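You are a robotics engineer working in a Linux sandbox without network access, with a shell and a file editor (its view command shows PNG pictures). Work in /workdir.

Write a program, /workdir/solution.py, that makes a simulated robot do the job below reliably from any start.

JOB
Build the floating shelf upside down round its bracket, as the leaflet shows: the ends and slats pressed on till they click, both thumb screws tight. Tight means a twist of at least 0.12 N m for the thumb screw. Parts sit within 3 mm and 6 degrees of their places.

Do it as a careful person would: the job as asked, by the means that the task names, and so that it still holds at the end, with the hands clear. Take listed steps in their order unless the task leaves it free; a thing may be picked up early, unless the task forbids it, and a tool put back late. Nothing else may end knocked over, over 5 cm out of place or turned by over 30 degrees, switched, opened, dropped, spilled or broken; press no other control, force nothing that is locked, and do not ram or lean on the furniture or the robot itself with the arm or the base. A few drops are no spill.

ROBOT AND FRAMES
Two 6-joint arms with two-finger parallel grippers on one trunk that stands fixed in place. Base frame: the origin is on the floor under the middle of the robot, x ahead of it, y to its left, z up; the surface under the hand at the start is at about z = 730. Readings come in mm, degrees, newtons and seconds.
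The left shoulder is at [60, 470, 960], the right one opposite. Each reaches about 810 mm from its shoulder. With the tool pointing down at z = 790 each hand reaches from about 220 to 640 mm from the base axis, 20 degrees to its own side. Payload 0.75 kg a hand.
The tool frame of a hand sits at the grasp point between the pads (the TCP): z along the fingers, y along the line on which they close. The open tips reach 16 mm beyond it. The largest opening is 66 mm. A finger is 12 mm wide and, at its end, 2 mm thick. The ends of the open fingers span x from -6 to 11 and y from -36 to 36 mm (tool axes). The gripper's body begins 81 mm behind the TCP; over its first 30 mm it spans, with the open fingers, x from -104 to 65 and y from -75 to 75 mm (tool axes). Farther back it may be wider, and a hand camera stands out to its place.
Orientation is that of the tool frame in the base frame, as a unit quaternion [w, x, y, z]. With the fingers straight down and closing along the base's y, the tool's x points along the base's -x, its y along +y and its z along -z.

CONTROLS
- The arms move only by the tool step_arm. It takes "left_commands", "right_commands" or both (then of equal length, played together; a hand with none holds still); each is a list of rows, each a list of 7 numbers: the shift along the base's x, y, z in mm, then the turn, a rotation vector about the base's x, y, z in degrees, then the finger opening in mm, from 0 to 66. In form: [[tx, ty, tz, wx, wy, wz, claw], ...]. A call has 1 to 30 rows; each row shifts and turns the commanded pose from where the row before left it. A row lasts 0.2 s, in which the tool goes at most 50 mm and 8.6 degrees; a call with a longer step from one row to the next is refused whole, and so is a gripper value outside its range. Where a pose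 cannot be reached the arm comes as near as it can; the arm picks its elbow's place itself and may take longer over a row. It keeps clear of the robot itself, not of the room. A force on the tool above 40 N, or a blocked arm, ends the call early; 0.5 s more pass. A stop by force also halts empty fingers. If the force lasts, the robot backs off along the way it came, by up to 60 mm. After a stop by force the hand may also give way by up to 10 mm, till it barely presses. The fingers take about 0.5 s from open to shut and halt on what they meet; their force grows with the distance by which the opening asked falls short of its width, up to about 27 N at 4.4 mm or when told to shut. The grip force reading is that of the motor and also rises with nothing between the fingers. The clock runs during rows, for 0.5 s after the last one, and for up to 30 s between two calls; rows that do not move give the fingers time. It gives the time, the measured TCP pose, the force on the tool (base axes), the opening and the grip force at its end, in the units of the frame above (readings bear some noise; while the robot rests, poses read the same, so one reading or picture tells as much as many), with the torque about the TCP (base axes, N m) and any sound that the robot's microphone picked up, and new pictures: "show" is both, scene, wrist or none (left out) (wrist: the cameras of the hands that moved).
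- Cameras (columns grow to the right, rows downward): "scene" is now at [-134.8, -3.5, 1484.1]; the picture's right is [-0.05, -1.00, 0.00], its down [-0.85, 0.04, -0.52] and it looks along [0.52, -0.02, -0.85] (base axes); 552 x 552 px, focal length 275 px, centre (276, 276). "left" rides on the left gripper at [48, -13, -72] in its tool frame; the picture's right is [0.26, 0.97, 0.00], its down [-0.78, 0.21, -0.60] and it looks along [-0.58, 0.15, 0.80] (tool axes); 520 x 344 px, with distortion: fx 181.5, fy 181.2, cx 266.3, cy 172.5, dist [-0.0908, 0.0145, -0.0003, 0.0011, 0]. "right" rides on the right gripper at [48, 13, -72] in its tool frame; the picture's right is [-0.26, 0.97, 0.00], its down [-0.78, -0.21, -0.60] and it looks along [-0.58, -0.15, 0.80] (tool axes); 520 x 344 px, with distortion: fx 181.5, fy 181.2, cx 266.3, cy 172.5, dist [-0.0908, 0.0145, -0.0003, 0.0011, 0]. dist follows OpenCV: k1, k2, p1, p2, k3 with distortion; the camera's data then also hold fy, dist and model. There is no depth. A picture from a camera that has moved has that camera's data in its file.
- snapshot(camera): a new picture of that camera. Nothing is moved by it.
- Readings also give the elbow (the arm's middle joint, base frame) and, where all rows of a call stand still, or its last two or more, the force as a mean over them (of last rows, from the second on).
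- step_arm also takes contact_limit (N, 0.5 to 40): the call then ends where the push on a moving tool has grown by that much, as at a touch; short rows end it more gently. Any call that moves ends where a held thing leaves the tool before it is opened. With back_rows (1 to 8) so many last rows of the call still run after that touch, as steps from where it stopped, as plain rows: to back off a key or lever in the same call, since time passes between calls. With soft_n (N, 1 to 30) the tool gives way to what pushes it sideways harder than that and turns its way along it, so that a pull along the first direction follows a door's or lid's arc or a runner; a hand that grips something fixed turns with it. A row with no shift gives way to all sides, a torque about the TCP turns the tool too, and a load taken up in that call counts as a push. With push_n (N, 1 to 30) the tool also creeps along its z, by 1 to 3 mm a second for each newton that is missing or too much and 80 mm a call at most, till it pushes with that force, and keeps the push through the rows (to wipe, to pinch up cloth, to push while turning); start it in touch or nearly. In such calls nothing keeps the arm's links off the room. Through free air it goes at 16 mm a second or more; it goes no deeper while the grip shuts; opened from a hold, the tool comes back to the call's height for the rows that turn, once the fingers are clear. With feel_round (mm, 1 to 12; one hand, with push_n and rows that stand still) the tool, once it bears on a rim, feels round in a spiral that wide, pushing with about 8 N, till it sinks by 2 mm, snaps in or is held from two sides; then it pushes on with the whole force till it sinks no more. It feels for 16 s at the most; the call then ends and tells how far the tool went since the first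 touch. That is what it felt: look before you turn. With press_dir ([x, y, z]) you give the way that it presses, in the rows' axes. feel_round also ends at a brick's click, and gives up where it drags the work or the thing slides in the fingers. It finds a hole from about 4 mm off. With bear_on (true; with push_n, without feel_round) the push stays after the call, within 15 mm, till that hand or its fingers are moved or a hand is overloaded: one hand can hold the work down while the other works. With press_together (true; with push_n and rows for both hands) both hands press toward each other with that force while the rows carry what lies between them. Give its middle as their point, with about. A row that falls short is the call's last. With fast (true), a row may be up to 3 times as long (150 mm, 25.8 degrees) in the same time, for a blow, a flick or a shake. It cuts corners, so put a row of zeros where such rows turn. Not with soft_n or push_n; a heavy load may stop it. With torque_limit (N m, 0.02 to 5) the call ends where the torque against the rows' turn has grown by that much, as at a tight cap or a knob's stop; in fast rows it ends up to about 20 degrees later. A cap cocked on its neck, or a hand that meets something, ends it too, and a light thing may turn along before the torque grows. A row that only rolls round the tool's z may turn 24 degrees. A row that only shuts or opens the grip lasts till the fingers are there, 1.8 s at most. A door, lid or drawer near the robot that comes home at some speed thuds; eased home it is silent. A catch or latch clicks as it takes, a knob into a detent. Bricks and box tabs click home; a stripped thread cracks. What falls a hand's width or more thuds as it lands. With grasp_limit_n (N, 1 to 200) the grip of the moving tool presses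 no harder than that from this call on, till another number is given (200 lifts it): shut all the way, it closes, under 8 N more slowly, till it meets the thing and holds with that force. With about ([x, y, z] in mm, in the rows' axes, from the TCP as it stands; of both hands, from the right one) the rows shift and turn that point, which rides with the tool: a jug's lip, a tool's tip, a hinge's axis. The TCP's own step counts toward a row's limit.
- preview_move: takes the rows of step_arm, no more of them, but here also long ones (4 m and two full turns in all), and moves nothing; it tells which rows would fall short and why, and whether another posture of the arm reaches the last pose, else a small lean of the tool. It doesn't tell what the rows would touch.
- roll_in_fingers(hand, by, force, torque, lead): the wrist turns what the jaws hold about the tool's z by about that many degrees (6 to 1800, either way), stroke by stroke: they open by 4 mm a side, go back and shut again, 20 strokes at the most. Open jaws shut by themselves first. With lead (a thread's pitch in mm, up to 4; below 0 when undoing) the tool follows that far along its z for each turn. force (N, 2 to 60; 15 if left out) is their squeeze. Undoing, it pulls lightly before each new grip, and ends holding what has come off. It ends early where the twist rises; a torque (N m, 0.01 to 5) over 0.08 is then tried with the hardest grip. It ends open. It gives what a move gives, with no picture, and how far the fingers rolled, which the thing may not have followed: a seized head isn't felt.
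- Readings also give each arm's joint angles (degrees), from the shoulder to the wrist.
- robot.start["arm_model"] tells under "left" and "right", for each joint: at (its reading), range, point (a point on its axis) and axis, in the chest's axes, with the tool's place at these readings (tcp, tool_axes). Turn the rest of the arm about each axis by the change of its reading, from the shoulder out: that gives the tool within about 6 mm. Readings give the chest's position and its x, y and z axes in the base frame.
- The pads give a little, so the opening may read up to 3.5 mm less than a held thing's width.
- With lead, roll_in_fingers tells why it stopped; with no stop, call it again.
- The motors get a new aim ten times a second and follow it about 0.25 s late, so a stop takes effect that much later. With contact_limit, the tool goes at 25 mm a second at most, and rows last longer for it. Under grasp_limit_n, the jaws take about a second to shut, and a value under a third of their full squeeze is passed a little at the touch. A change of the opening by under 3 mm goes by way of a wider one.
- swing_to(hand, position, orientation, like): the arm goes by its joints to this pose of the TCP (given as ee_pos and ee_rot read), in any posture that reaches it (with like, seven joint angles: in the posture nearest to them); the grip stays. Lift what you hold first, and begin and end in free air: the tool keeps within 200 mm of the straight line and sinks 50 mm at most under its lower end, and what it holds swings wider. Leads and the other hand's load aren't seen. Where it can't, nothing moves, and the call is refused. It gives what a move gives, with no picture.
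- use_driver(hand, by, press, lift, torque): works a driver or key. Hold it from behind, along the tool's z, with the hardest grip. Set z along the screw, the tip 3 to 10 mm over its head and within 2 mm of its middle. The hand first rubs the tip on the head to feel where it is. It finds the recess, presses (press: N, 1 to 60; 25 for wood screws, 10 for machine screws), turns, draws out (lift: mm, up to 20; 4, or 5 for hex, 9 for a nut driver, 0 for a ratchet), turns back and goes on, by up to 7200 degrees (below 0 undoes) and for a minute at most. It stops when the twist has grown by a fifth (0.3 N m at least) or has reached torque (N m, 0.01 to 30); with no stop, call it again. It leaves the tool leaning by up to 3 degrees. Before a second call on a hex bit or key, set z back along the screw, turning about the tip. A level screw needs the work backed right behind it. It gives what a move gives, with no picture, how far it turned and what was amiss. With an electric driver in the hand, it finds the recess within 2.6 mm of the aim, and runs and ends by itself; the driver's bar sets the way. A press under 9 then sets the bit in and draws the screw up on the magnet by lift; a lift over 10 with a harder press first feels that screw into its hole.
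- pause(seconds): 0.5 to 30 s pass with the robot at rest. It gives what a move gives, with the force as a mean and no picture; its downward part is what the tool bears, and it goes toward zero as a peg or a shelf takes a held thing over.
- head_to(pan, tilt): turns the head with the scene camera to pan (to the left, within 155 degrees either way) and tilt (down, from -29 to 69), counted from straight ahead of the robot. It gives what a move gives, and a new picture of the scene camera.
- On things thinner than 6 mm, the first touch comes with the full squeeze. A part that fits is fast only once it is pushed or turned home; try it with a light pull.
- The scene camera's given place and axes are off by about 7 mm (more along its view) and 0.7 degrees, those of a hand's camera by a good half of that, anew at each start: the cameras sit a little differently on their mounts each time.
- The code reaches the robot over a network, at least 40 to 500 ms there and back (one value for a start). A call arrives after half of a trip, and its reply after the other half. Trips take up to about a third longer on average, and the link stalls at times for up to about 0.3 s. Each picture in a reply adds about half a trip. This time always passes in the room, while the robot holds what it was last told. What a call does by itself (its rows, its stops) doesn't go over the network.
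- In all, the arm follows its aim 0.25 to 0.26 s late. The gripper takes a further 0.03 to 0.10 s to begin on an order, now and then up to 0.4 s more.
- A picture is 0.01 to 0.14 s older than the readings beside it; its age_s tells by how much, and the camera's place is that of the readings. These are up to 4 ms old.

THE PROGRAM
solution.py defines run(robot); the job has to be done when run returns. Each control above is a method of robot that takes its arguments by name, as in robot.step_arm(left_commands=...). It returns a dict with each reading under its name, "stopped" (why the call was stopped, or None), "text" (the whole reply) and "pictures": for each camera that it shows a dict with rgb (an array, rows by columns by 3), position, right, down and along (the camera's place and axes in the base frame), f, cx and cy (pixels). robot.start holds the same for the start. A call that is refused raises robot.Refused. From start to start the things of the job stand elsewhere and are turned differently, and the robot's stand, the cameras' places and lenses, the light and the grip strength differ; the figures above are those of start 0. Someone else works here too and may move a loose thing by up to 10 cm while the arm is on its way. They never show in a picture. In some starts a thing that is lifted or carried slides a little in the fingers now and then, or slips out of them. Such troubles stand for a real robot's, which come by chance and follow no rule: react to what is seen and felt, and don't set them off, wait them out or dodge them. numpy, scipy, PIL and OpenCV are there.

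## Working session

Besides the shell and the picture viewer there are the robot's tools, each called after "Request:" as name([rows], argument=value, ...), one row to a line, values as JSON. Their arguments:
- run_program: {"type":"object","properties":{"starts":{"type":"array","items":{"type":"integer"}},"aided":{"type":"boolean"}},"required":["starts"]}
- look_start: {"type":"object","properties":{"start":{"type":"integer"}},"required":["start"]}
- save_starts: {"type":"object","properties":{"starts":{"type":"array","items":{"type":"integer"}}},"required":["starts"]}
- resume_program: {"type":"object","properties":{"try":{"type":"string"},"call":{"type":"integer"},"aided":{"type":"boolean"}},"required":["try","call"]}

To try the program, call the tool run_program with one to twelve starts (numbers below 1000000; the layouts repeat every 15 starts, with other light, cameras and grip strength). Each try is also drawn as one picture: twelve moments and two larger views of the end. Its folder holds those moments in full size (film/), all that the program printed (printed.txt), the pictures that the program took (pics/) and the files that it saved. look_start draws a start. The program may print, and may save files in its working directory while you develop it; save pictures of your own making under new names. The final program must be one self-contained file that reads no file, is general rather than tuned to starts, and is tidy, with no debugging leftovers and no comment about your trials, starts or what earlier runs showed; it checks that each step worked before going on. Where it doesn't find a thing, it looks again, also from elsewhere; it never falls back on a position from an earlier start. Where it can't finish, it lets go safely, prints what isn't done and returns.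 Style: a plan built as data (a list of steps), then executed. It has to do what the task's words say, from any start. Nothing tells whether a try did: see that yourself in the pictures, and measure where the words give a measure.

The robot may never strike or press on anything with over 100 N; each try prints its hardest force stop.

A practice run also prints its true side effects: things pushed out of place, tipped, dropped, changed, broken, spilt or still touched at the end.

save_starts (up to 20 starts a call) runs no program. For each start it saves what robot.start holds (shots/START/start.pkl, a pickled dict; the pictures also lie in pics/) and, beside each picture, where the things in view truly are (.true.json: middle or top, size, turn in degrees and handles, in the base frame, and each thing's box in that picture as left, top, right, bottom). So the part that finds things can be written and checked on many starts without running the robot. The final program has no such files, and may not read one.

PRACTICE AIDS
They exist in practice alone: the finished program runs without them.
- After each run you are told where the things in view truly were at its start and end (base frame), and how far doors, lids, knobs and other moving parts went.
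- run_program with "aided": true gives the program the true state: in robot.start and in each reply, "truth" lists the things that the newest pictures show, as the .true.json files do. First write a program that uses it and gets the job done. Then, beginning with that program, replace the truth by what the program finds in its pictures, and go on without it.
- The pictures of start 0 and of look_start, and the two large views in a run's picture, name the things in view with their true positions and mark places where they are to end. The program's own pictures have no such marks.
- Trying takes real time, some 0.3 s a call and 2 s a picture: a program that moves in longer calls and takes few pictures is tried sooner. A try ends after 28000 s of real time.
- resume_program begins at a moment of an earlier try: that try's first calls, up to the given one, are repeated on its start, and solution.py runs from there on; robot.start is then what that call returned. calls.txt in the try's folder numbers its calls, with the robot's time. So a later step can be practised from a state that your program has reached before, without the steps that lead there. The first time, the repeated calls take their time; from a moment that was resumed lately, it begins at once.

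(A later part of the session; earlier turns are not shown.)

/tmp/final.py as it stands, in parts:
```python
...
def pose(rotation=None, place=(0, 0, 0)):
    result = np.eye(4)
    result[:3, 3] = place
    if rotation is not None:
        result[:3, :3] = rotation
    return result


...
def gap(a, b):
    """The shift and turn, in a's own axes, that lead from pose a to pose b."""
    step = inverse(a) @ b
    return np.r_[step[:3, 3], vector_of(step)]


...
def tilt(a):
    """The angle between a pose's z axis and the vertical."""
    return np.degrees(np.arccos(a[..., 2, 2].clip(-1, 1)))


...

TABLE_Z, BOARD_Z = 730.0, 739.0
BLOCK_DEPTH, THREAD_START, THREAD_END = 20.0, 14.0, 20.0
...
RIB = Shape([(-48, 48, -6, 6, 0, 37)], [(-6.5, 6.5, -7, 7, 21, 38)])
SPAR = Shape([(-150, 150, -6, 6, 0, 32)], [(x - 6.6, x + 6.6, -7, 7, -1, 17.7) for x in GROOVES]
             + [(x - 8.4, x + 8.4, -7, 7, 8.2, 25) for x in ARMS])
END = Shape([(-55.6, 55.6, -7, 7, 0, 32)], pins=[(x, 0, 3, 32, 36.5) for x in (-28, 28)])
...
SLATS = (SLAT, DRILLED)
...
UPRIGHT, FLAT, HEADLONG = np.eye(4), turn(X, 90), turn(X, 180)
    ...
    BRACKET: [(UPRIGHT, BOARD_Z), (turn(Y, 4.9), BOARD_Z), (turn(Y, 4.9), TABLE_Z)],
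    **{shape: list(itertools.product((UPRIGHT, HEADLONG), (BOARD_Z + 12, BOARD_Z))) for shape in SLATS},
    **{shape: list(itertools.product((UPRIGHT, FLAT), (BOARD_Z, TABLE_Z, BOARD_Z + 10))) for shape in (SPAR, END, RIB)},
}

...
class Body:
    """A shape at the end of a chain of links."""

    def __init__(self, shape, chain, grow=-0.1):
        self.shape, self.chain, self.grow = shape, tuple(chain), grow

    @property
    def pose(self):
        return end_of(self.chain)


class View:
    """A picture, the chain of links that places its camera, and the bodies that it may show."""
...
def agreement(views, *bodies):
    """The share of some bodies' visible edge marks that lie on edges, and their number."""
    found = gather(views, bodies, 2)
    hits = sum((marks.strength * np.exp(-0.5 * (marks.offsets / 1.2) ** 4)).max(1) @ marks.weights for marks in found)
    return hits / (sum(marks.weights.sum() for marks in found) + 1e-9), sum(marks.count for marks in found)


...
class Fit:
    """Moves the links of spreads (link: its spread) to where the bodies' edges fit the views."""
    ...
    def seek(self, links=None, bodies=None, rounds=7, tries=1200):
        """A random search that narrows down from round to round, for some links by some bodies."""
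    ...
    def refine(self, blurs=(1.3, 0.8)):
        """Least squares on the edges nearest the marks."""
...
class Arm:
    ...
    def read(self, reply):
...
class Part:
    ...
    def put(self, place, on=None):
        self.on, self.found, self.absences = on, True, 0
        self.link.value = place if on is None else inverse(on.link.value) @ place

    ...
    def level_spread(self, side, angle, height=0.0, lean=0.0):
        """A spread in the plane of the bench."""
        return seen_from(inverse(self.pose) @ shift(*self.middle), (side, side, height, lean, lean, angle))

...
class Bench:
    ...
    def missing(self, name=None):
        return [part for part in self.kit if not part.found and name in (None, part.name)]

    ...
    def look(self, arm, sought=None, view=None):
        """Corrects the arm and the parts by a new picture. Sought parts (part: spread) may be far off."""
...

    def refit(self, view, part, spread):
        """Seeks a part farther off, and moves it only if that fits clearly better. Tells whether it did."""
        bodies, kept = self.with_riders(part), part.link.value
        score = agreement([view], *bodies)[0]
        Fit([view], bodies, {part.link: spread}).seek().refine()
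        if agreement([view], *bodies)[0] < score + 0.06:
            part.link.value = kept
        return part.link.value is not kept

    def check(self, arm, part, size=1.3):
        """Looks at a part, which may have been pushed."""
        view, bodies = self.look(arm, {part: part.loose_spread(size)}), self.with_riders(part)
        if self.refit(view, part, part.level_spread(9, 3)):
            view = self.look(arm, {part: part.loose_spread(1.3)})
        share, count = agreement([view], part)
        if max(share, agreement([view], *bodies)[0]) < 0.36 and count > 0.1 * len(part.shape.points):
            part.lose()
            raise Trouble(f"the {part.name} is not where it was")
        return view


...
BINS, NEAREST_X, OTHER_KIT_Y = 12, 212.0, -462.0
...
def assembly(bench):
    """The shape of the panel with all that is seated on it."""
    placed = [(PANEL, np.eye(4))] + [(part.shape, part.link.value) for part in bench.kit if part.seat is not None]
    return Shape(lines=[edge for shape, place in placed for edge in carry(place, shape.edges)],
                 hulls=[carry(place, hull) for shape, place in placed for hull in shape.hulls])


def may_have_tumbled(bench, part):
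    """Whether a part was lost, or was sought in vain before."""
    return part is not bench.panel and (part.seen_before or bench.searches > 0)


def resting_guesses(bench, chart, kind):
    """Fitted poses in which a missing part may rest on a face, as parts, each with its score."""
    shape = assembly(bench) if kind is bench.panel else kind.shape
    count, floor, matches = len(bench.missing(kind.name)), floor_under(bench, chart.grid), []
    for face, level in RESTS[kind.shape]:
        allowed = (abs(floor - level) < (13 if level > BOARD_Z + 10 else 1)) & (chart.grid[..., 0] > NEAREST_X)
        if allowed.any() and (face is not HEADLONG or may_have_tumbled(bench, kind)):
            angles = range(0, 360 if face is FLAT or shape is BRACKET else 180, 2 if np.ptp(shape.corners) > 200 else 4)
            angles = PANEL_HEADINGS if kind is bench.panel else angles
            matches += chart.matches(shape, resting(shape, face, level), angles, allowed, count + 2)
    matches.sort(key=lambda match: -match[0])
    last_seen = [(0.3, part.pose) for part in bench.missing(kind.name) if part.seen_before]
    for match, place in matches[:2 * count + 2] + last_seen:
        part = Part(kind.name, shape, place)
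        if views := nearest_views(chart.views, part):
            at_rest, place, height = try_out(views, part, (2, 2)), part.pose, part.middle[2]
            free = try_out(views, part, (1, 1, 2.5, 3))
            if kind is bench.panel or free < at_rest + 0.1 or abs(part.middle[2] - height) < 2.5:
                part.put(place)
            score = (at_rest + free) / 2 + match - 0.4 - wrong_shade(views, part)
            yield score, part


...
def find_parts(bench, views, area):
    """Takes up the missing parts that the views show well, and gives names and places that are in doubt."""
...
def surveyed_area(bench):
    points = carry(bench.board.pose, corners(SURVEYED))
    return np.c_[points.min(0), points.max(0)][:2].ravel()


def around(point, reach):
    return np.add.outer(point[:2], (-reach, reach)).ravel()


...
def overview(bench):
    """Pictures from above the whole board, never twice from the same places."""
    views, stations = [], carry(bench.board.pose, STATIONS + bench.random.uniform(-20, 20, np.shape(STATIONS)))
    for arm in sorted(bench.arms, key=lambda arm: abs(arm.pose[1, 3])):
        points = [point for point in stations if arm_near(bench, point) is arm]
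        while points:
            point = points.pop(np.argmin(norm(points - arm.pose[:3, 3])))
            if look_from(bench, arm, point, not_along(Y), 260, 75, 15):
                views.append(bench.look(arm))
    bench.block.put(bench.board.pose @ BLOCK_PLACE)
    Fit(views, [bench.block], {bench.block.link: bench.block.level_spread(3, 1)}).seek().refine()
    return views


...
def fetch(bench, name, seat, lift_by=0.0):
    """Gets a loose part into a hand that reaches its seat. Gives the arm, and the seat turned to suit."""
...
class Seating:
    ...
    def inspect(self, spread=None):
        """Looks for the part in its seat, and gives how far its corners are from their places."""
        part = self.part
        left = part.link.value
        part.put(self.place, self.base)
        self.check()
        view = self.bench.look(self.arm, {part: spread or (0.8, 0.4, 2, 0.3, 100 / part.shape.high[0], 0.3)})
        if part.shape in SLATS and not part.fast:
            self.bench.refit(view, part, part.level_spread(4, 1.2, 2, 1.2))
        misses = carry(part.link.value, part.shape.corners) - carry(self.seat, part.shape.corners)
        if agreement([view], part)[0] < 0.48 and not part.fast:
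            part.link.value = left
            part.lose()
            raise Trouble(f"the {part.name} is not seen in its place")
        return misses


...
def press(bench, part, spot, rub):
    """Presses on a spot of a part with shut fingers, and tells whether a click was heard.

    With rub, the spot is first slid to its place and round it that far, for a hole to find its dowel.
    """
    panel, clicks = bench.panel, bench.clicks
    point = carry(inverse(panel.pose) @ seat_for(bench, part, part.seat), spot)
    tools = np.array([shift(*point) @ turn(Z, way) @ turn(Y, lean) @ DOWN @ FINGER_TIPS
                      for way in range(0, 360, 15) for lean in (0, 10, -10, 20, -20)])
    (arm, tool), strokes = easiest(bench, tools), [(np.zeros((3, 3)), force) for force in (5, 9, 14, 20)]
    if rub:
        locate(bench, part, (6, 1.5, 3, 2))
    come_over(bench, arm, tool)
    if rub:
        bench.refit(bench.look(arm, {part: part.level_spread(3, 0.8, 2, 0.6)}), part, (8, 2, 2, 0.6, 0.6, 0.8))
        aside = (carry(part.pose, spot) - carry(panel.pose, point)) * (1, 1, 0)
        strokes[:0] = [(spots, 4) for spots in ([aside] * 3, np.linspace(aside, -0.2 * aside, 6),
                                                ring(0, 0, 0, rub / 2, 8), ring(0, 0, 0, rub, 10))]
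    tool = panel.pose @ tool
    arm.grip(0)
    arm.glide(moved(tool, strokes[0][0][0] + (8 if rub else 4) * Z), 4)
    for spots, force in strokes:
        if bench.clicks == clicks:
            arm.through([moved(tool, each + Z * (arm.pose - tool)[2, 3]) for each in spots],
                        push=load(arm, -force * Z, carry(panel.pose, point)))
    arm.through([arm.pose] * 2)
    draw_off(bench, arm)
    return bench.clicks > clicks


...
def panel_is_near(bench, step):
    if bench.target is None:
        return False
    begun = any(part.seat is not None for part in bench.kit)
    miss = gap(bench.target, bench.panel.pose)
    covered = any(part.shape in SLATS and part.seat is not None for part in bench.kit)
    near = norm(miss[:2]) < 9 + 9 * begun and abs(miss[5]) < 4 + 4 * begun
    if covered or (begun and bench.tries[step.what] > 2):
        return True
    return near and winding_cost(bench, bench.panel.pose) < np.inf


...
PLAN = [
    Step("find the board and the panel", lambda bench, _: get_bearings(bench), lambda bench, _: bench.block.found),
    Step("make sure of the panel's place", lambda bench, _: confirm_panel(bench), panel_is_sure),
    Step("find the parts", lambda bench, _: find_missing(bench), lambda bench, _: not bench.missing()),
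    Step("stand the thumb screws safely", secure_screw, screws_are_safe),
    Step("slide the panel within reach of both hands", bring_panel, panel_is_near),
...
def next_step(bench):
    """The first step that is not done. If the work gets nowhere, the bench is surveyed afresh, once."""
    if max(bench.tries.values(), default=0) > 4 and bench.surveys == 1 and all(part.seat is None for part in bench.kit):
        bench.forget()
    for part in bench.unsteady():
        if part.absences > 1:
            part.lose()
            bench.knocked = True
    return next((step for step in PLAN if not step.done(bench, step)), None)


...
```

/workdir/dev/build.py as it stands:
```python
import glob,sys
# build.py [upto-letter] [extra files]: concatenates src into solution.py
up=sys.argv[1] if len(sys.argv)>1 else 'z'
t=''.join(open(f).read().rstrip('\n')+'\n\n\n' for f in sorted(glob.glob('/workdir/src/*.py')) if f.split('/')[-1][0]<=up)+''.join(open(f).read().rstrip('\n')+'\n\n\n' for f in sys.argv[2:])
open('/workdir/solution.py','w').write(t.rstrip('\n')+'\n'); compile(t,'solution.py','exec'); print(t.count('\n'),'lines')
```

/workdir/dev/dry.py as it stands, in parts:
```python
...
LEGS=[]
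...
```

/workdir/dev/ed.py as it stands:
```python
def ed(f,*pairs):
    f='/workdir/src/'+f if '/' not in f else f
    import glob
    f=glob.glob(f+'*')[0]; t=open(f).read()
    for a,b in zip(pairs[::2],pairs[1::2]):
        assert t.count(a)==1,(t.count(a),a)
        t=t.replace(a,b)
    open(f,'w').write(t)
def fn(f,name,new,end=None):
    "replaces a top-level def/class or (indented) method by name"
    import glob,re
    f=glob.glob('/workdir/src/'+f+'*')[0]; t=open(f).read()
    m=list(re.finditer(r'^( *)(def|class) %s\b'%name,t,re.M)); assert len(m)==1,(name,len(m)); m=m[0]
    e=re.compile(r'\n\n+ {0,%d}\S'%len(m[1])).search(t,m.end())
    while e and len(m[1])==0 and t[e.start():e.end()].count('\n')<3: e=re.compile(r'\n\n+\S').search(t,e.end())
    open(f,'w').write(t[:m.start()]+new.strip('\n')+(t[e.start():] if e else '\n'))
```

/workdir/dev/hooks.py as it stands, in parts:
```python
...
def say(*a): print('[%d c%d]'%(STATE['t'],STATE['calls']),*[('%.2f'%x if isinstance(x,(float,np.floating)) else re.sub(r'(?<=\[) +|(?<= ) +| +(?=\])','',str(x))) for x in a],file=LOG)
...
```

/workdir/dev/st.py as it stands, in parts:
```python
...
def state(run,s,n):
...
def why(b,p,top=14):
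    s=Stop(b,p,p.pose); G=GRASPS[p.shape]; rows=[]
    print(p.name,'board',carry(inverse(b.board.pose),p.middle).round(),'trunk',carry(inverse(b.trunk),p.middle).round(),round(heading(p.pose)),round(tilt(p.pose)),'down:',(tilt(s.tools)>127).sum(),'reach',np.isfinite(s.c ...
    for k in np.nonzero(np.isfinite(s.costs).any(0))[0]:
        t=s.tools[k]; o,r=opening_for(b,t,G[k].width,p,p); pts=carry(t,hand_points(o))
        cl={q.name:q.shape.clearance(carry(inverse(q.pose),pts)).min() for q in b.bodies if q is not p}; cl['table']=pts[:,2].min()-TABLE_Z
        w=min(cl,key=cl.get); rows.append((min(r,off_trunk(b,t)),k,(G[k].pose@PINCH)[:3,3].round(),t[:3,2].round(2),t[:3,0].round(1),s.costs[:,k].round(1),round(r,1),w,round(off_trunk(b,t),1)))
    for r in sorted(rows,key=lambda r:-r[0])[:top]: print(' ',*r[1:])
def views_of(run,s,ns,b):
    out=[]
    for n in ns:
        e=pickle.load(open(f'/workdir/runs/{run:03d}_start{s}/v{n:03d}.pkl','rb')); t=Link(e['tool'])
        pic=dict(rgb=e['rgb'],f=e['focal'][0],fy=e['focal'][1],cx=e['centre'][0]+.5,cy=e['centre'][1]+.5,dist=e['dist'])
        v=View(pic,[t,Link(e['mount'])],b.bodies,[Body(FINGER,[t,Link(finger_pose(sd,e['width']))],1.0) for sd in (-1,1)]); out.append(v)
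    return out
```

```bash
cd /workdir; export OMP_NUM_THREADS=1 OPENBLAS_NUM_THREADS=1; python - <<'E'
exec(open('/workdir/dev/ed.py').read())
ed('c_', "TABLE_Z, BOARD_Z = 730.0, 739.0", "TABLE_Z, BOARD_Z, SHELF_Z = 730.0, 739.0, 783.0",
"(BOARD_Z + 12, BOARD_Z))) for shape in SLATS},", "(BOARD_Z + 12, BOARD_Z, SHELF_Z))) for shape in SLATS},",
"""    **{shape: list(itertools.product((UPRIGHT, FLAT), (BOARD_Z, TABLE_Z, BOARD_Z + 10))) for shape in (SPAR, END, RIB)},
""","""    **{shape: [*itertools.product((UPRIGHT, FLAT), (BOARD_Z, TABLE_Z, BOARD_Z + 10)), (FLAT, SHELF_Z - 2)]
       for shape in (SPAR, END, RIB)},
""")
ed('i1', """        allowed = (abs(floor - level) < (13 if level > BOARD_Z + 10 else 1)) & (chart.grid[..., 0] > NEAREST_X)
        if allowed.any() and (face is not HEADLONG or may_have_tumbled(bench, kind)):
""","""        on_shelf = level > BOARD_Z + 30
        allowed = floor > BOARD_Z if on_shelf else abs(floor - level) < (13 if level > BOARD_Z + 10 else 1)
        allowed &= chart.grid[..., 0] > NEAREST_X
        if allowed.any() and (may_have_tumbled(bench, kind) or not (on_shelf or face is HEADLONG)):
""")
ed('g_', '''    def refit(self, view, part, spread):''','''    def refit(self, views, part, spread):''',
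'''        score = agreement([view], *bodies)[0]
        Fit([view], bodies, {part.link: spread}).seek().refine()
        if agreement([view], *bodies)[0] < score + 0.06:''','''        score = agreement(views, *bodies)[0]
        Fit(views, bodies, {part.link: spread}).seek().refine()
        if agreement(views, *bodies)[0] < score + 0.06:''',
"self.refit(view, part, part.level_spread(9, 3))","self.refit([view], part, part.level_spread(9, 3))")
ed('k_', "self.bench.refit(view, part,","self.bench.refit([view], part,",
"bench.refit(bench.look(arm, {part: part.level_spread(3, 0.8, 2, 0.6)}), part,","bench.refit([bench.look(arm, {part: part.level_spread(3, 0.8, 2, 0.6)})], part,")
ed('i2', """                views.append(bench.look(arm))
    bench.block.put(""","""                views.append(bench.look(arm))
    if bench.refit(views, bench.board, bench.board.level_spread(10, 1.5)):
        say('BOARD MOVED', bench.board.pose[:3, 3])
    bench.block.put(""")
E
cat dev/final.py; grep -n "RESTS" src/*
```

```text
# builds the final solution.py: src without the logging statements
import ast,glob,sys,builtins,re
t=''.join(open(f).read().rstrip('\n')+'\n\n\n' for f in sorted(glob.glob('/workdir/src/*.py'))).rstrip('\n')+'\n'
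drop=set()
for n in ast.walk(ast.parse(t)):
    if isinstance(n,ast.Expr) and isinstance(n.value,ast.Call) and getattr(n.value.func,'id','') in('say','NOTE'): drop|=set(range(n.lineno,n.end_lineno+1))
t=''.join(l for k,l in enumerate(t.splitlines(True),1) if k not in drop)
tree=ast.parse(t); out=sys.argv[1] if len(sys.argv)>1 else '/workdir/solution.py'; open(out,'w').write(t); print(t.count('\n'),'lines ->',out)
loads=[n.id for n in ast.walk(tree) if isinstance(n,ast.Name) and isinstance(n.ctx,ast.Load)]+[n.attr for n in ast.walk(tree) if isinstance(n,ast.Attribute) and isinstance(n.ctx,ast.Load)]
defs=set(dir(builtins))
for n in ast.walk(tree):
    if isinstance(n,(ast.FunctionDef,ast.ClassDef)):
        defs.add(n.name)
        if n.name not in loads and not n.name.startswith('__') and n.name!='run': print('unused',n.name)
    if isinstance(n,ast.FunctionDef):
        L={m.id for m in ast.walk(n) if isinstance(m,ast.Name) and isinstance(m.ctx,ast.Load)}
        for v in {m.id for m in ast.walk(n) if isinstance(m,ast.Name) and isinstance(m.ctx,ast.Store)}-L-{'_'}: print('unused local',n.name,v)
        for a in n.args.args:
            if a.arg not in L and a.arg not in('_','self'): print('unused arg',n.name,a.arg)
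    if isinstance(n,ast.Name) and isinstance(n.ctx,ast.Store):
        defs.add(n.id)
        if n.id not in loads and n.id!='_': print('unused name',n.id)
    if isinstance(n,ast.Attribute) and isinstance(n.ctx,ast.Store) and n.attr not in loads: print('unused attr',n.attr)
    if isinstance(n,ast.arg): defs.add(n.arg)
    if isinstance(n,ast.ExceptHandler) and n.name: defs.add(n.name)
    if isinstance(n,(ast.Import,ast.ImportFrom)):
        for a in n.names:
            defs.add(a.asname or a.name)
            if (a.asname or a.name) not in loads: print('unused import',a.name)
print('undefined',{n.id for n in ast.walk(tree) if isinstance(n,ast.Name)}-defs,'; over 120:',sum(len(l)>120 for l in t.split('\n')))
src/c_parts.py:34:RESTS = {
src/g_scene.py:57:        leans = all(norm(self.pose[2, :3] - face[2, :3]) > 1e-4 for face, _ in RESTS[self.shape])
src/i1_finding.py:309:    for face, level in RESTS[kind.shape]:
```

```bash
cd /workdir; export OMP_NUM_THREADS=1 OPENBLAS_NUM_THREADS=1; python - <<'E'
exec(open('/workdir/dev/ed.py').read())
ed('i2', """    if bench.refit(views, bench.board, bench.board.level_spread(10, 1.5)):
        say('BOARD MOVED', bench.board.pose[:3, 3])
""","""    say('board', bench.board.pose[:3, 3], agreement(views, bench.board))
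    bench.refit(views, bench.board, bench.board.level_spread(10, 1.5))
    say('board', bench.board.pose[:3, 3], agreement(views, bench.board))
""")
ed('g_', '''    @property
    def clicked(self):''','''    @property
    def seated(self):
        return [part for part in self.kit if part.seat is not None]

    @property
    def clicked(self):''')
ed('m_', """    begun = any(part.seat is not None for part in bench.kit)
    miss = gap(bench.target, bench.panel.pose)
    covered = any(part.shape in SLATS and part.seat is not None for part in bench.kit)
""","""    begun, miss = bool(bench.seated), gap(bench.target, bench.panel.pose)
    covered = any(part.shape in SLATS for part in bench.seated)
""", "bench.surveys == 1 and all(part.seat is None for part in bench.kit):","bench.surveys == 1 and not bench.seated:")
ed('i1', "[(part.shape, part.link.value) for part in bench.kit if part.seat is not None]","[(part.shape, part.link.value) for part in bench.seated]",
"""def resting_guesses(bench, chart, kind):""",'''def may_rest(bench, kind, face, level, floor):
    """Over which floors a missing part may rest so. Only one that fell lies on its back, or on the shelf."""
    if level > BOARD_Z + 30:
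        return (floor > BOARD_Z) & bool(bench.seated and may_have_tumbled(bench, kind))
    bearing = abs(floor - level) < (13 if level > BOARD_Z + 10 else 1)
    return bearing & (face is not HEADLONG or may_have_tumbled(bench, kind))


def resting_guesses(bench, chart, kind):''',
"""        on_shelf = level > BOARD_Z + 30
        allowed = floor > BOARD_Z if on_shelf else abs(floor - level) < (13 if level > BOARD_Z + 10 else 1)
        allowed &= chart.grid[..., 0] > NEAREST_X
        if allowed.any() and (may_have_tumbled(bench, kind) or not (on_shelf or face is HEADLONG)):
""","""        allowed = may_rest(bench, kind, face, level, floor) & (chart.grid[..., 0] > NEAREST_X)
        if allowed.any():
""")
E
python dev/final.py /tmp/f.py; head -c 600 dev/lib.py; cat > dev/t307.py <<'E'
import sys
exec(open('/workdir/dev/st.py').read())
for ns,ar in (([163,164,165],260),([179,180,181],260),(list(range(166,179)),0)):
    b=state(49,307,ns[-1]); vs=views_of(49,307,ns,b); b.searches=0
    kind=b.missing()[0]; area=around(np.array([450,-100,750.]),260) if ar else surveyed_area(b)
    t=time.process_time(); d=find_parts(b,vs,area); print(d,kind.found,kind.middle,tilt(kind.pose),time.process_time()-t)
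why(b,kind,5)
st=[s for s in PLAN if s.name=='plain slat'][0]; fetch(b,st.name,st.seat,st.lift); print(LEGS)
E
timeout 500 python dev/t307.py 2>&1 | cut -c1-150
```

```text
3061 lines -> /tmp/f.py
undefined set() ; over 120: 0
import glob,pickle,sys,time,os
for _f in sorted(glob.glob('/workdir/src/*.py')): exec(compile(open(_f).read(),_f,'exec'))
np.set_printoptions(precision=2,suppress=True,linewidth=190)
def camT(pic):
    u,_,v=np.linalg.svd(np.stack([pic['right'],pic['down'],pic['along']],1)); return pose(u@v,pic['position'])
def readT(st,h):
    q=st[h+'_ee_rot']; return pose(Rotation.from_quat([*q[1:],q[0]]).as_matrix(),st[h+'_ee_pos'])
def draw(view,bodies=None,s=1.2,rot=True,text='',gamma=1):
    im=cv2.resize(np.ascontiguousarray(view.rgb[...,::-1]),None,fx=s,fy=s,interpolation=cv2.INTER_CUBIC)
    if gamma[('plain slat', array([459.54, -71.19, 786.  ]))] False [ 475. -438.  754.] 0.0 4.332438828
[] True [460.19 -73.67 788.63] 9.731654618102194 4.126821178999999
[] True [459.94 -73.33 788.88] 10.00463840536733 7.961311258
plain slat board [-6. 26. 50.] trunk [469. -69. 788.] 87 10 down: 70 reach [ 2 34]
  0 [-30.   0.   8.] [-0.17  0.01 -0.98] [-0.1 -1.   0. ] [inf 0.9] 5.1 spar 219.0
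  1 [-30.   0.   8.] [-0.17  0.01 -0.98] [ 0.1  1.  -0. ] [inf 0.8] 5.1 spar 218.6
  2 [-30.   0.   8.] [-0.16  0.18 -0.97] [-0.1 -1.  -0.2] [inf 0.3] 5.0 spar 217.8
  3 [-30.   0.   9.] [-0.16  0.18 -0.97] [0.1 1.  0.2] [inf 0.2] 5.0 spar 217.2
  30 [-90.   0.   8.] [-0.17  0.01 -0.98] [-0.1 -1.   0. ] [inf 0.1] 5.0 spar 216.5
['p:R4']
```

```bash
cd /workdir; export OMP_NUM_THREADS=1 OPENBLAS_NUM_THREADS=1; du -sh runs/* | sort -h | tail -3; for d in runs/0[0-4]*; do case $d in *049_start305|*049_start307) ;; *) rm -f $d/v*.pkl $d/v*.jpg $d/cl.pkl; rm -rf $d/pics;; esac; done; du -sh /workdir; python dev/build.py z dev/hooks.py; rm -rf src_050; cp -r src src_050; timeout 300 python dev/dry.py 5 | cut -c1-300
```

```text
275M	runs/049_start303
331M	runs/049_start307
598M	runs/049_start305
1.3G	/workdir
3229 lines
5 13s r:L2>(-112,272) DRAG-30:8 PASSr:L16>(-112,16) r:R1 r:L3 r:L1 s:L4 e:L5>(-112,0) e:R1 e:L1 b:R2 REGRIP2 p:R4 d:R2 t:L6 t:L2
```

Request:
run_program(starts=[405,408,409,410,411,412,413,414,415,416,417,419], aided=true)

```text
start 405: the program ran to its end; ended at 1393 s after 775 calls; force stops 0; side effects: none; picture: runs/050_start405/film.png
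truly, at the start (base frame, mm): notched rib middle [412.0, 195.0, 757.0], turned -92.0 degrees; notched rib middle [304.0, 247.0, 757.0], turned -4.0 degrees; notched rib middle [352.0, 295.0, 757.0], turned -175.0 degrees; long spar middle [425.0, 165.0, 755.0], turned 0.0 degrees; wall bracket middle [323.0, -50.0, 754.0], turned -90.0 degrees; shelf end piece middle [459.0, 255.0, 758.0], turned 96.0 degrees; shelf end piece middle [465.0, 295.0, 758.0], turned -88.0 degrees; plain slat middle [425.0, -388.0, 754.0], turned 0.0 degrees; drilled slat middle [425.0, -298.0, 754.0], turned 0.0 degrees; thumb screw middle [436.0, 348.0, 754.0], turned -176.0 degrees; thumb screw middle [418.0, -34.0, 754.0], turned -84.0 degrees; floating shelf parts board middle [425.0, -50.0, 746.0], turned -90.0 degrees; shelf top panel middle [524.0, -50.0, 763.0], turned -90.0 degrees
truly, at the end (base frame, mm): long spar middle [433.0, -31.0, 765.0], turned -92.0 degrees; wall bracket middle [428.0, -31.0, 764.0], turned -92.0 degrees; shelf end piece middle [427.0, -194.0, 768.0], turned 88.0 degrees; shelf end piece middle [438.0, 132.0, 768.0], turned -92.0 degrees; plain slat middle [461.0, -32.0, 784.0], turned -92.0 degrees; drilled slat middle [405.0, -30.0, 784.0], turned -92.0 degrees; thumb screw middle [401.0, -140.0, 783.0], turned -163.0 degrees; thumb screw middle [408.0, 80.0, 783.0], turned -28.0 degrees; round foot middle [520.0, -545.0, 739.0], turned -90.0 degrees; finial collar middle [520.0, -625.0, 735.0], turned -90.0 degrees; ball bead middle [520.0, -715.0, 744.0], turned -90.0 degrees; tapered stem middle [610.0, -545.0, 741.0], turned -90.0 degrees; candle cup middle [610.0, -625.0, 747.0], turned -90.0 degrees
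The shelf is built, and both thumb screws are tight.

start 408: the program ran to its end; ended at 1308 s after 756 calls; force stops 0; side effects: none; picture: runs/050_start408/film.png
truly, at the start (base frame, mm): notched rib middle [370.0, 270.0, 757.0], turned -87.0 degrees; notched rib middle [466.0, 103.0, 757.0], turned 16.0 degrees; notched rib middle [409.0, 355.0, 757.0], turned 148.0 degrees; long spar middle [451.0, 219.0, 755.0], turned 180.0 degrees; wall bracket middle [373.0, 0.0, 754.0], turned -90.0 degrees; shelf end piece middle [515.0, 285.0, 758.0], turned -92.0 degrees; shelf end piece middle [555.0, 369.0, 758.0], turned 36.0 degrees; plain slat middle [475.0, -338.0, 754.0], turned 0.0 degrees; drilled slat middle [475.0, -248.0, 754.0], turned 0.0 degrees; thumb screw middle [450.0, 179.0, 754.0], turned 173.0 degrees; thumb screw middle [659.0, 238.0, 743.0], turned 8.0 degrees; floating shelf parts board middle [475.0, 0.0, 746.0], turned -90.0 degrees; shelf top panel middle [574.0, 0.0, 763.0], turned -90.0 degrees
truly, at the end (base frame, mm): long spar middle [478.0, -33.0, 765.0], turned -89.0 degrees; wall bracket middle [473.0, -33.0, 764.0], turned -89.0 degrees; shelf end piece middle [481.0, -195.0, 768.0], turned -89.0 degrees; shelf end piece middle [475.0, 131.0, 768.0], turned 91.0 degrees; plain slat middle [506.0, -32.0, 784.0], turned -89.0 degrees; drilled slat middle [450.0, -33.0, 784.0], turned 91.0 degrees; thumb screw middle [452.0, -143.0, 783.0], turned -49.0 degrees; thumb screw middle [448.0, 77.0, 783.0], turned -122.0 degrees; round foot middle [570.0, -495.0, 739.0], turned -90.0 degrees; finial collar middle [570.0, -575.0, 735.0], turned -90.0 degrees; ball bead middle [570.0, -665.0, 744.0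], turned -90.0 degrees
The shelf is built, and both thumb screws are tight.

start 409: the program ran to its end; ended at 1403 s after 871 calls; force stops 0; side effects: none; picture: runs/050_start409/film.png
truly, at the start (base frame, mm): notched rib middle [436.0, 264.0, 757.0], turned 120.0 degrees; notched rib middle [374.0, 318.0, 757.0], turned -90.0 degrees; notched rib middle [378.0, 366.0, 757.0], turned -93.0 degrees; long spar middle [278.0, 230.0, 736.0], turned 89.0 degrees; wall bracket middle [373.0, 0.0, 754.0], turned -90.0 degrees; shelf end piece middle [485.0, 130.0, 758.0], turned 173.0 degrees; shelf end piece middle [515.0, 345.0, 758.0], turned -88.0 degrees; plain slat middle [475.0, -338.0, 754.0], turned 0.0 degrees; drilled slat middle [475.0, -248.0, 754.0], turned 0.0 degrees; thumb screw middle [520.0, 225.0, 754.0], turned -153.0 degrees; thumb screw middle [656.0, 243.0, 745.0], turned 27.0 degrees; floating shelf parts board middle [475.0, 0.0, 746.0], turned -90.0 degrees; shelf top panel middle [574.0, 0.0, 763.0], turned -90.0 degrees
truly, at the end (base frame, mm): long spar middle [493.0, -21.0, 765.0], turned 85.0 degrees; wall bracket middle [488.0, -21.0, 764.0], turned -95.0 degrees; shelf end piece middle [479.0, -184.0, 768.0], turned -94.0 degrees; shelf end piece middle [506.0, 141.0, 768.0], turned -95.0 degrees; plain slat middle [521.0, -24.0, 784.0], turned -95.0 degrees; drilled slat middle [465.0, -19.0, 784.0], turned -95.0 degrees; thumb screw middle [456.0, -129.0, 783.0], turned -108.0 degrees; thumb screw middle [474.0, 91.0, 783.0], turned 109.0 degrees; round foot middle [570.0, -495.0, 739.0], turned -90.0 degrees; finial collar middle [570.0, -575.0, 735.0], turned -90.0 degrees; ball bead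 middle [570.0, -665.0, 744.0], turned -90.0 degrees; spacer ring middle [570.0, -745.0, 734.0], turned -90.0 degrees; tapered stem middle [660.0, -495.0, 741.0], turned -90.0 degrees; candle cup middle [660.0, -575.0, 747.0], turned -90.0 degrees
The shelf is built, and both thumb screws are tight.

start 410: the program ran to its end; ended at 1418 s after 872 calls; force stops 0; side effects: none; picture: runs/050_start410/film.png
truly, at the start (base frame, mm): notched rib middle [474.0, 41.0, 757.0], turned -162.0 degrees; notched rib middle [280.0, 69.0, 736.0], turned -119.0 degrees; notched rib middle [391.0, 353.0, 757.0], turned 86.0 degrees; long spar middle [475.0, 215.0, 755.0], turned 0.0 degrees; wall bracket middle [373.0, 0.0, 754.0], turned -90.0 degrees; shelf end piece middle [515.0, 285.0, 758.0], turned -92.0 degrees; shelf end piece middle [515.0, 345.0, 758.0], turned -88.0 degrees; plain slat middle [475.0, -338.0, 754.0], turned 0.0 degrees; drilled slat middle [475.0, -248.0, 754.0], turned 0.0 degrees; thumb screw middle [465.0, 405.0, 743.0], turned -159.0 degrees; thumb screw middle [656.0, 198.0, 745.0], turned 4.0 degrees; floating shelf parts board middle [475.0, 0.0, 746.0], turned -90.0 degrees; shelf top panel middle [574.0, 0.0, 763.0], turned -90.0 degrees
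truly, at the end (base frame, mm): wall bracket middle [487.0, -18.0, 764.0], turned -95.0 degrees; shelf end piece middle [476.0, -180.0, 768.0], turned 85.0 degrees; shelf end piece middle [506.0, 145.0, 768.0], turned -95.0 degrees; plain slat middle [519.0, -20.0, 784.0], turned -95.0 degrees; drilled slat middle [463.0, -15.0, 784.0], turned -95.0 degrees; thumb screw middle [453.0, -125.0, 783.0], turned -39.0 degrees; thumb screw middle [473.0, 95.0, 783.0], turned 78.0 degrees; round foot middle [570.0, -495.0, 739.0], turned -90.0 degrees; finial collar middle [570.0, -575.0, 735.0], turned -90.0 degrees; ball bead middle [570.0, -665.0, 744.0], turned -90.0 degrees
The shelf is built, and both thumb screws are tight.

start 411: the program ran to its end; ended at 1148 s after 755 calls; force stops 0; side effects: none; picture: runs/050_start411/film.png
truly, at the start (base frame, mm): notched rib middle [370.0, 170.0, 757.0], turned -87.0 degrees; notched rib middle [305.0, 268.0, 757.0], turned -7.0 degrees; notched rib middle [378.0, 266.0, 757.0], turned -93.0 degrees; long spar middle [475.0, 115.0, 755.0], turned 0.0 degrees; wall bracket middle [373.0, -100.0, 754.0], turned -90.0 degrees; shelf end piece middle [567.0, 298.0, 758.0], turned -89.0 degrees; shelf end piece middle [494.0, 187.0, 758.0], turned 80.0 degrees; plain slat middle [475.0, -438.0, 754.0], turned 0.0 degrees; drilled slat middle [475.0, -348.0, 754.0], turned 0.0 degrees; thumb screw middle [479.0, 294.0, 754.0], turned -11.0 degrees; thumb screw middle [545.0, 241.0, 754.0], turned 87.0 degrees; floating shelf parts board middle [475.0, -100.0, 746.0], turned -90.0 degrees; shelf top panel middle [574.0, -100.0, 763.0], turned -90.0 degrees
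truly, at the end (base frame, mm): long spar middle [477.0, -43.0, 765.0], turned -92.0 degrees; wall bracket middle [472.0, -43.0, 764.0], turned -92.0 degrees; shelf end piece middle [482.0, 120.0, 768.0], turned -92.0 degrees; shelf end piece middle [471.0, -206.0, 768.0], turned 88.0 degrees; plain slat middle [505.0, -44.0, 784.0], turned -92.0 degrees; drilled slat middle [449.0, -42.0, 784.0], turned -92.0 degrees; thumb screw middle [452.0, 68.0, 783.0], turned 134.0 degrees; round foot middle [570.0, -595.0, 739.0], turned -90.0 degrees; finial collar middle [570.0, -675.0, 735.0], turned -90.0 degrees; ball bead middle [570.0, -765.0, 744.0], turned -90.0 degrees
The shelf is built, and both thumb screws are tight.

start 412: the program ran to its end; ended at 1494 s after 940 calls; force stops 0; side effects: none; picture: runs/050_start412/film.png
truly, at the start (base frame, mm): notched rib middle [381.0, 175.0, 757.0], turned 118.0 degrees; notched rib middle [371.0, 240.0, 757.0], turned 89.0 degrees; notched rib middle [404.0, 278.0, 757.0], turned -92.0 degrees; long spar middle [475.0, 115.0, 755.0], turned 0.0 degrees; wall bracket middle [376.0, -70.0, 754.0], turned -93.0 degrees; shelf end piece middle [547.0, 161.0, 758.0], turned 86.0 degrees; shelf end piece middle [515.0, 245.0, 758.0], turned -88.0 degrees; plain slat middle [475.0, -438.0, 754.0], turned 0.0 degrees; drilled slat middle [475.0, -348.0, 754.0], turned 0.0 degrees; thumb screw middle [655.0, 235.0, 743.0], turned 12.0 degrees; thumb screw middle [645.0, 294.0, 754.0], turned 131.0 degrees; floating shelf parts board middle [475.0, -100.0, 746.0], turned -90.0 degrees; shelf top panel middle [574.0, -100.0, 763.0], turned -90.0 degrees
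truly, at the end (base frame, mm): long spar middle [477.0, -73.0, 765.0], turned -87.0 degrees; wall bracket middle [473.0, -73.0, 764.0], turned -87.0 degrees; plain slat middle [505.0, -72.0, 784.0], turned -87.0 degrees; drilled slat middle [450.0, -75.0, 784.0], turned -87.0 degrees; thumb screw middle [444.0, 35.0, 783.0], turned -113.0 degrees; round foot middle [570.0, -595.0, 739.0], turned -90.0 degrees; finial collar middle [570.0, -675.0, 735.0], turned -90.0 degrees
Could not find the parts: not found: thumb screw
The shelf is built, and both thumb screws are tight.

start 413: the program ran to its end; ended at 1754 s after 984 calls; force stops 0; side effects: none; picture: runs/050_start413/film.png
truly, at the start (base frame, mm): notched rib middle [464.0, 191.0, 757.0], turned -179.0 degrees; notched rib middle [374.0, 168.0, 757.0], turned -90.0 degrees; notched rib middle [348.0, 247.0, 757.0], turned -103.0 degrees; long spar middle [475.0, 65.0, 755.0], turned 0.0 degrees; wall bracket middle [373.0, -150.0, 754.0], turned -90.0 degrees; shelf end piece middle [494.0, 110.0, 758.0], turned -92.0 degrees; shelf end piece middle [530.0, 214.0, 758.0], turned -35.0 degrees; plain slat middle [475.0, -488.0, 754.0], turned 0.0 degrees; drilled slat middle [475.0, -398.0, 754.0], turned 0.0 degrees; thumb screw middle [451.0, -75.0, 754.0], turned 1.0 degrees; thumb screw middle [639.0, 179.0, 758.0], turned -93.0 degrees; floating shelf parts board middle [475.0, -150.0, 746.0], turned -90.0 degrees; shelf top panel middle [574.0, -150.0, 763.0], turned -90.0 degrees
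truly, at the end (base frame, mm): wall bracket middle [476.0, -183.0, 764.0], turned -91.0 degrees; shelf end piece middle [477.0, -345.0, 768.0], turned 89.0 degrees; shelf end piece middle [485.0, -19.0, 768.0], turned -91.0 degrees; plain slat middle [509.0, -183.0, 784.0], turned -91.0 degrees; drilled slat middle [453.0, -181.0, 784.0], turned 89.0 degrees; thumb screw middle [455.0, -71.0, 783.0], turned 60.0 degrees; thumb screw middle [450.0, -291.0, 783.0], turned 15.0 degrees; round foot middle [570.0, -645.0, 739.0], turned -90.0 degrees; finial collar middle [570.0, -725.0, 735.0], turned -90.0 degrees; shelf top panel middle [485.0, -182.0, 763.0], turned -91.0 degrees
Could not set the plain slat on its dowels: the right arm was stopped: stopped in row 1 (right hand): the held thing left the tool; the commanded pose is now the measured one
Could not put the left thumb screw in: the left arm was stopped: stopped in row 12 (left hand): the held thing left the tool; the commanded pose is now the measured one
The shelf is built, and both thumb screws are tight.

start 414: the program ran to its end; ended at 1137 s after 745 calls; force stops 0; side effects: none; picture: runs/050_start414/film.png
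truly, at the start (base frame, mm): notched rib middle [311.0, 85.0, 757.0], turned 92.0 degrees; notched rib middle [324.0, 218.0, 757.0], turned -90.0 degrees; notched rib middle [555.0, 297.0, 757.0], turned 93.0 degrees; long spar middle [425.0, 115.0, 755.0], turned 0.0 degrees; wall bracket middle [323.0, -100.0, 754.0], turned -90.0 degrees; shelf end piece middle [415.0, -144.0, 758.0], turned -157.0 degrees; shelf end piece middle [474.0, 195.0, 758.0], turned -76.0 degrees; plain slat middle [425.0, -438.0, 754.0], turned 0.0 degrees; drilled slat middle [425.0, -348.0, 754.0], turned 0.0 degrees; thumb screw middle [609.0, 181.0, 745.0], turned 46.0 degrees; thumb screw middle [604.0, 126.0, 745.0], turned 119.0 degrees; floating shelf parts board middle [425.0, -100.0, 746.0], turned -90.0 degrees; shelf top panel middle [524.0, -100.0, 763.0], turned -90.0 degrees; floating shelf leaflet middle [762.0, -81.0, 863.0], turned -88.0 degrees
truly, at the end (base frame, mm): long spar middle [433.0, -68.0, 765.0], turned -91.0 degrees; wall bracket middle [429.0, -69.0, 764.0], turned -91.0 degrees; shelf end piece middle [430.0, -231.0, 768.0], turned 89.0 degrees; shelf end piece middle [436.0, 95.0, 768.0], turned -91.0 degrees; plain slat middle [461.0, -69.0, 784.0], turned -91.0 degrees; drilled slat middle [405.0, -68.0, 784.0], turned 89.0 degrees; thumb screw middle [403.0, -178.0, 783.0], turned 93.0 degrees; thumb screw middle [407.0, 42.0, 783.0], turned -104.0 degrees; round foot middle [520.0, -595.0, 739.0], turned -90.0 degrees; finial collar middle [520.0, -675.0, 735.0], turned -90.0 degrees; tapered stem middle [610.0, -595.0, 741.0], turned -90.0 degrees; candle cup middle [610.0, -675.0, 747.0], turned -90.0 degrees
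Could not slide the bracket through the spar: the bracket is not where it was
The shelf is built, and both thumb screws are tight.

start 415: the program ran to its end; ended at 1825 s after 1091 calls; force stops 0; side effects: none; picture: runs/050_start415/film.png
truly, at the start (base frame, mm): notched rib middle [370.0, 270.0, 757.0], turned -87.0 degrees; notched rib middle [349.0, 185.0, 757.0], turned 91.0 degrees; notched rib middle [378.0, 366.0, 757.0], turned -93.0 degrees; long spar middle [475.0, 215.0, 755.0], turned 0.0 degrees; wall bracket middle [441.0, -4.0, 751.0], turned -90.0 degrees; shelf end piece middle [490.0, 253.0, 758.0], turned -102.0 degrees; shelf end piece middle [515.0, 345.0, 758.0], turned -88.0 degrees; plain slat middle [475.0, -338.0, 754.0], turned 0.0 degrees; drilled slat middle [475.0, -248.0, 754.0], turned 0.0 degrees; thumb screw middle [696.0, 369.0, 745.0], turned 42.0 degrees; thumb screw middle [329.0, 146.0, 754.0], turned -98.0 degrees; floating shelf parts board middle [475.0, 0.0, 746.0], turned -90.0 degrees; shelf top panel middle [574.0, 0.0, 763.0], turned -90.0 degrees
truly, at the end (base frame, mm): long spar middle [483.0, -26.0, 765.0], turned -93.0 degrees; wall bracket middle [479.0, -26.0, 764.0], turned -93.0 degrees; shelf end piece middle [475.0, -188.0, 768.0], turned 87.0 degrees; shelf end piece middle [492.0, 137.0, 768.0], turned -93.0 degrees; plain slat middle [511.0, -27.0, 784.0], turned -93.0 degrees; drilled slat middle [455.0, -24.0, 784.0], turned -93.0 degrees; thumb screw middle [449.0, -134.0, 783.0], turned 14.0 degrees; thumb screw middle [461.0, 86.0, 783.0], turned 70.0 degrees; round foot middle [570.0, -495.0, 739.0], turned -90.0 degrees; finial collar middle [570.0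, -575.0, 735.0], turned -90.0 degrees; ball bead middle [570.0, -665.0, 744.0], turned -90.0 degrees; tapered stem middle [660.0, -495.0, 741.0], turned -90.0 degrees
Could not find the parts: not found: thumb screw
Could not find the parts: not found: thumb screw
Could not find the parts: not found: thumb screw
Could not set the drilled slat on its dowels: the right arm was stopped: stopped in row 9 (right hand): the held thing left the tool; the commanded pose is now the measured one
The shelf is built, and both thumb screws are tight.

start 416: the program ran to its end; ended at 1776 s after 967 calls; force stops 0; side effects: none; picture: runs/050_start416/film.png
truly, at the start (base frame, mm): notched rib middle [320.0, 170.0, 757.0], turned -87.0 degrees; notched rib middle [324.0, 218.0, 757.0], turned -90.0 degrees; notched rib middle [482.0, 293.0, 757.0], turned -77.0 degrees; long spar middle [425.0, 115.0, 755.0], turned 0.0 degrees; wall bracket middle [323.0, -100.0, 754.0], turned -90.0 degrees; shelf end piece middle [465.0, 185.0, 758.0], turned -92.0 degrees; shelf end piece middle [465.0, 245.0, 758.0], turned -88.0 degrees; plain slat middle [425.0, -438.0, 754.0], turned 0.0 degrees; drilled slat middle [425.0, -348.0, 754.0], turned 0.0 degrees; thumb screw middle [649.0, 252.0, 745.0], turned -99.0 degrees; thumb screw middle [569.0, 195.0, 758.0], turned -90.0 degrees; floating shelf parts board middle [425.0, -100.0, 746.0], turned -90.0 degrees; shelf top panel middle [524.0, -100.0, 763.0], turned -90.0 degrees; floating shelf leaflet middle [748.0, -140.0, 863.0], turned -94.0 degrees
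truly, at the end (base frame, mm): long spar middle [428.0, -71.0, 765.0], turned -90.0 degrees; wall bracket middle [424.0, -70.0, 764.0], turned -90.0 degrees; shelf end piece middle [428.0, -233.0, 768.0], turned 90.0 degrees; plain slat middle [456.0, -70.0, 784.0], turned -90.0 degrees; drilled slat middle [400.0, -70.0, 784.0], turned -90.0 degrees; thumb screw middle [400.0, -180.0, 783.0], turned -130.0 degrees; thumb screw middle [400.0, 40.0, 783.0], turned 18.0 degrees; round foot middle [520.0, -595.0, 739.0], turned -90.0 degrees; finial collar middle [520.0, -675.0, 735.0], turned -90.0 degrees; tapered stem middle [610.0, -595.0, 741.0], turned -90.0 degrees; candle cup middle [610.0, -675.0, 747.0], turned -90.0 degrees
Could not find the parts: not found: thumb screw
Could not find the parts: not found: thumb screw
The shelf is built, and both thumb screws are tight.

start 417: the program ran to its end; ended at 1237 s after 790 calls; force stops 0; side effects: none; picture: runs/050_start417/film.png
truly, at the start (base frame, mm): notched rib middle [370.0, 220.0, 757.0], turned -87.0 degrees; notched rib middle [374.0, 268.0, 757.0], turned -90.0 degrees; notched rib middle [378.0, 316.0, 757.0], turned -93.0 degrees; long spar middle [475.0, 165.0, 755.0], turned 0.0 degrees; wall bracket middle [373.0, -50.0, 754.0], turned -90.0 degrees; shelf end piece middle [515.0, 235.0, 758.0], turned -92.0 degrees; shelf end piece middle [515.0, 295.0, 758.0], turned -88.0 degrees; plain slat middle [475.0, -388.0, 754.0], turned 0.0 degrees; drilled slat middle [475.0, -298.0, 754.0], turned 0.0 degrees; thumb screw middle [500.0, 348.0, 754.0], turned 158.0 degrees; thumb screw middle [576.0, 342.0, 754.0], turned -126.0 degrees; floating shelf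 parts board middle [475.0, -50.0, 746.0], turned -90.0 degrees; shelf top panel middle [574.0, -50.0, 763.0], turned -90.0 degrees
truly, at the end (base frame, mm): wall bracket middle [485.0, -38.0, 764.0], turned -92.0 degrees; shelf end piece middle [484.0, -201.0, 768.0], turned 88.0 degrees; shelf end piece middle [495.0, 125.0, 768.0], turned -92.0 degrees; plain slat middle [518.0, -39.0, 784.0], turned -92.0 degrees; drilled slat middle [462.0, -37.0, 784.0], turned -92.0 degrees; thumb screw middle [458.0, -147.0, 783.0], turned 117.0 degrees; thumb screw middle [466.0, 73.0, 783.0], turned -81.0 degrees; round foot middle [570.0, -545.0, 739.0], turned -90.0 degrees; finial collar middle [570.0, -625.0, 735.0], turned -90.0 degrees; ball bead middle [570.0, -715.0, 744.0], turned -90.0 degrees; tapered stem middle [660.0, -545.0, 741.0], turned -90.0 degrees
Could not set the right end on its dowels: the end has shifted in the fingers
The shelf is built, and both thumb screws are tight.

start 419: the program ran to its end; ended at 1488 s after 831 calls; force stops 0; side effects: none; picture: runs/050_start419/film.png
truly, at the start (base frame, mm): notched rib middle [326.0, 262.0, 757.0], turned -67.0 degrees; notched rib middle [231.0, 277.0, 736.0], turned -119.0 degrees; notched rib middle [339.0, 318.0, 757.0], turned 80.0 degrees; long spar middle [425.0, 165.0, 755.0], turned 0.0 degrees; wall bracket middle [323.0, -50.0, 754.0], turned -90.0 degrees; shelf end piece middle [433.0, 19.0, 758.0], turned 9.0 degrees; shelf end piece middle [453.0, 330.0, 758.0], turned -57.0 degrees; plain slat middle [425.0, -388.0, 754.0], turned 0.0 degrees; drilled slat middle [425.0, -298.0, 754.0], turned 0.0 degrees; thumb screw middle [554.0, 210.0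, 757.0], turned -107.0 degrees; thumb screw middle [399.0, 115.0, 754.0], turned 2.0 degrees; floating shelf parts board middle [425.0, -50.0, 746.0], turned -90.0 degrees; shelf top panel middle [524.0, -50.0, 763.0], turned -90.0 degrees
truly, at the end (base frame, mm): long spar middle [439.0, -51.0, 765.0], turned -91.0 degrees; wall bracket middle [434.0, -50.0, 764.0], turned -91.0 degrees; shelf end piece middle [437.0, -214.0, 768.0], turned -90.0 degrees; plain slat middle [467.0, -52.0, 784.0], turned -91.0 degrees; drilled slat middle [411.0, -51.0, 784.0], turned -91.0 degrees; thumb screw middle [410.0, -161.0, 783.0], turned -32.0 degrees; thumb screw middle [412.0, 59.0, 783.0], turned 167.0 degrees; round foot middle [520.0, -545.0, 739.0], turned -90.0 degrees; finial collar middle [520.0, -625.0, 735.0], turned -90.0 degrees; ball bead middle [520.0, -715.0, 744.0], turned -90.0 degrees; tapered stem middle [610.0, -545.0, 741.0], turned -90.0 degrees; candle cup middle [610.0, -625.0, 747.0], turned -90.0 degrees
The shelf is built, and both thumb screws are tight.
```

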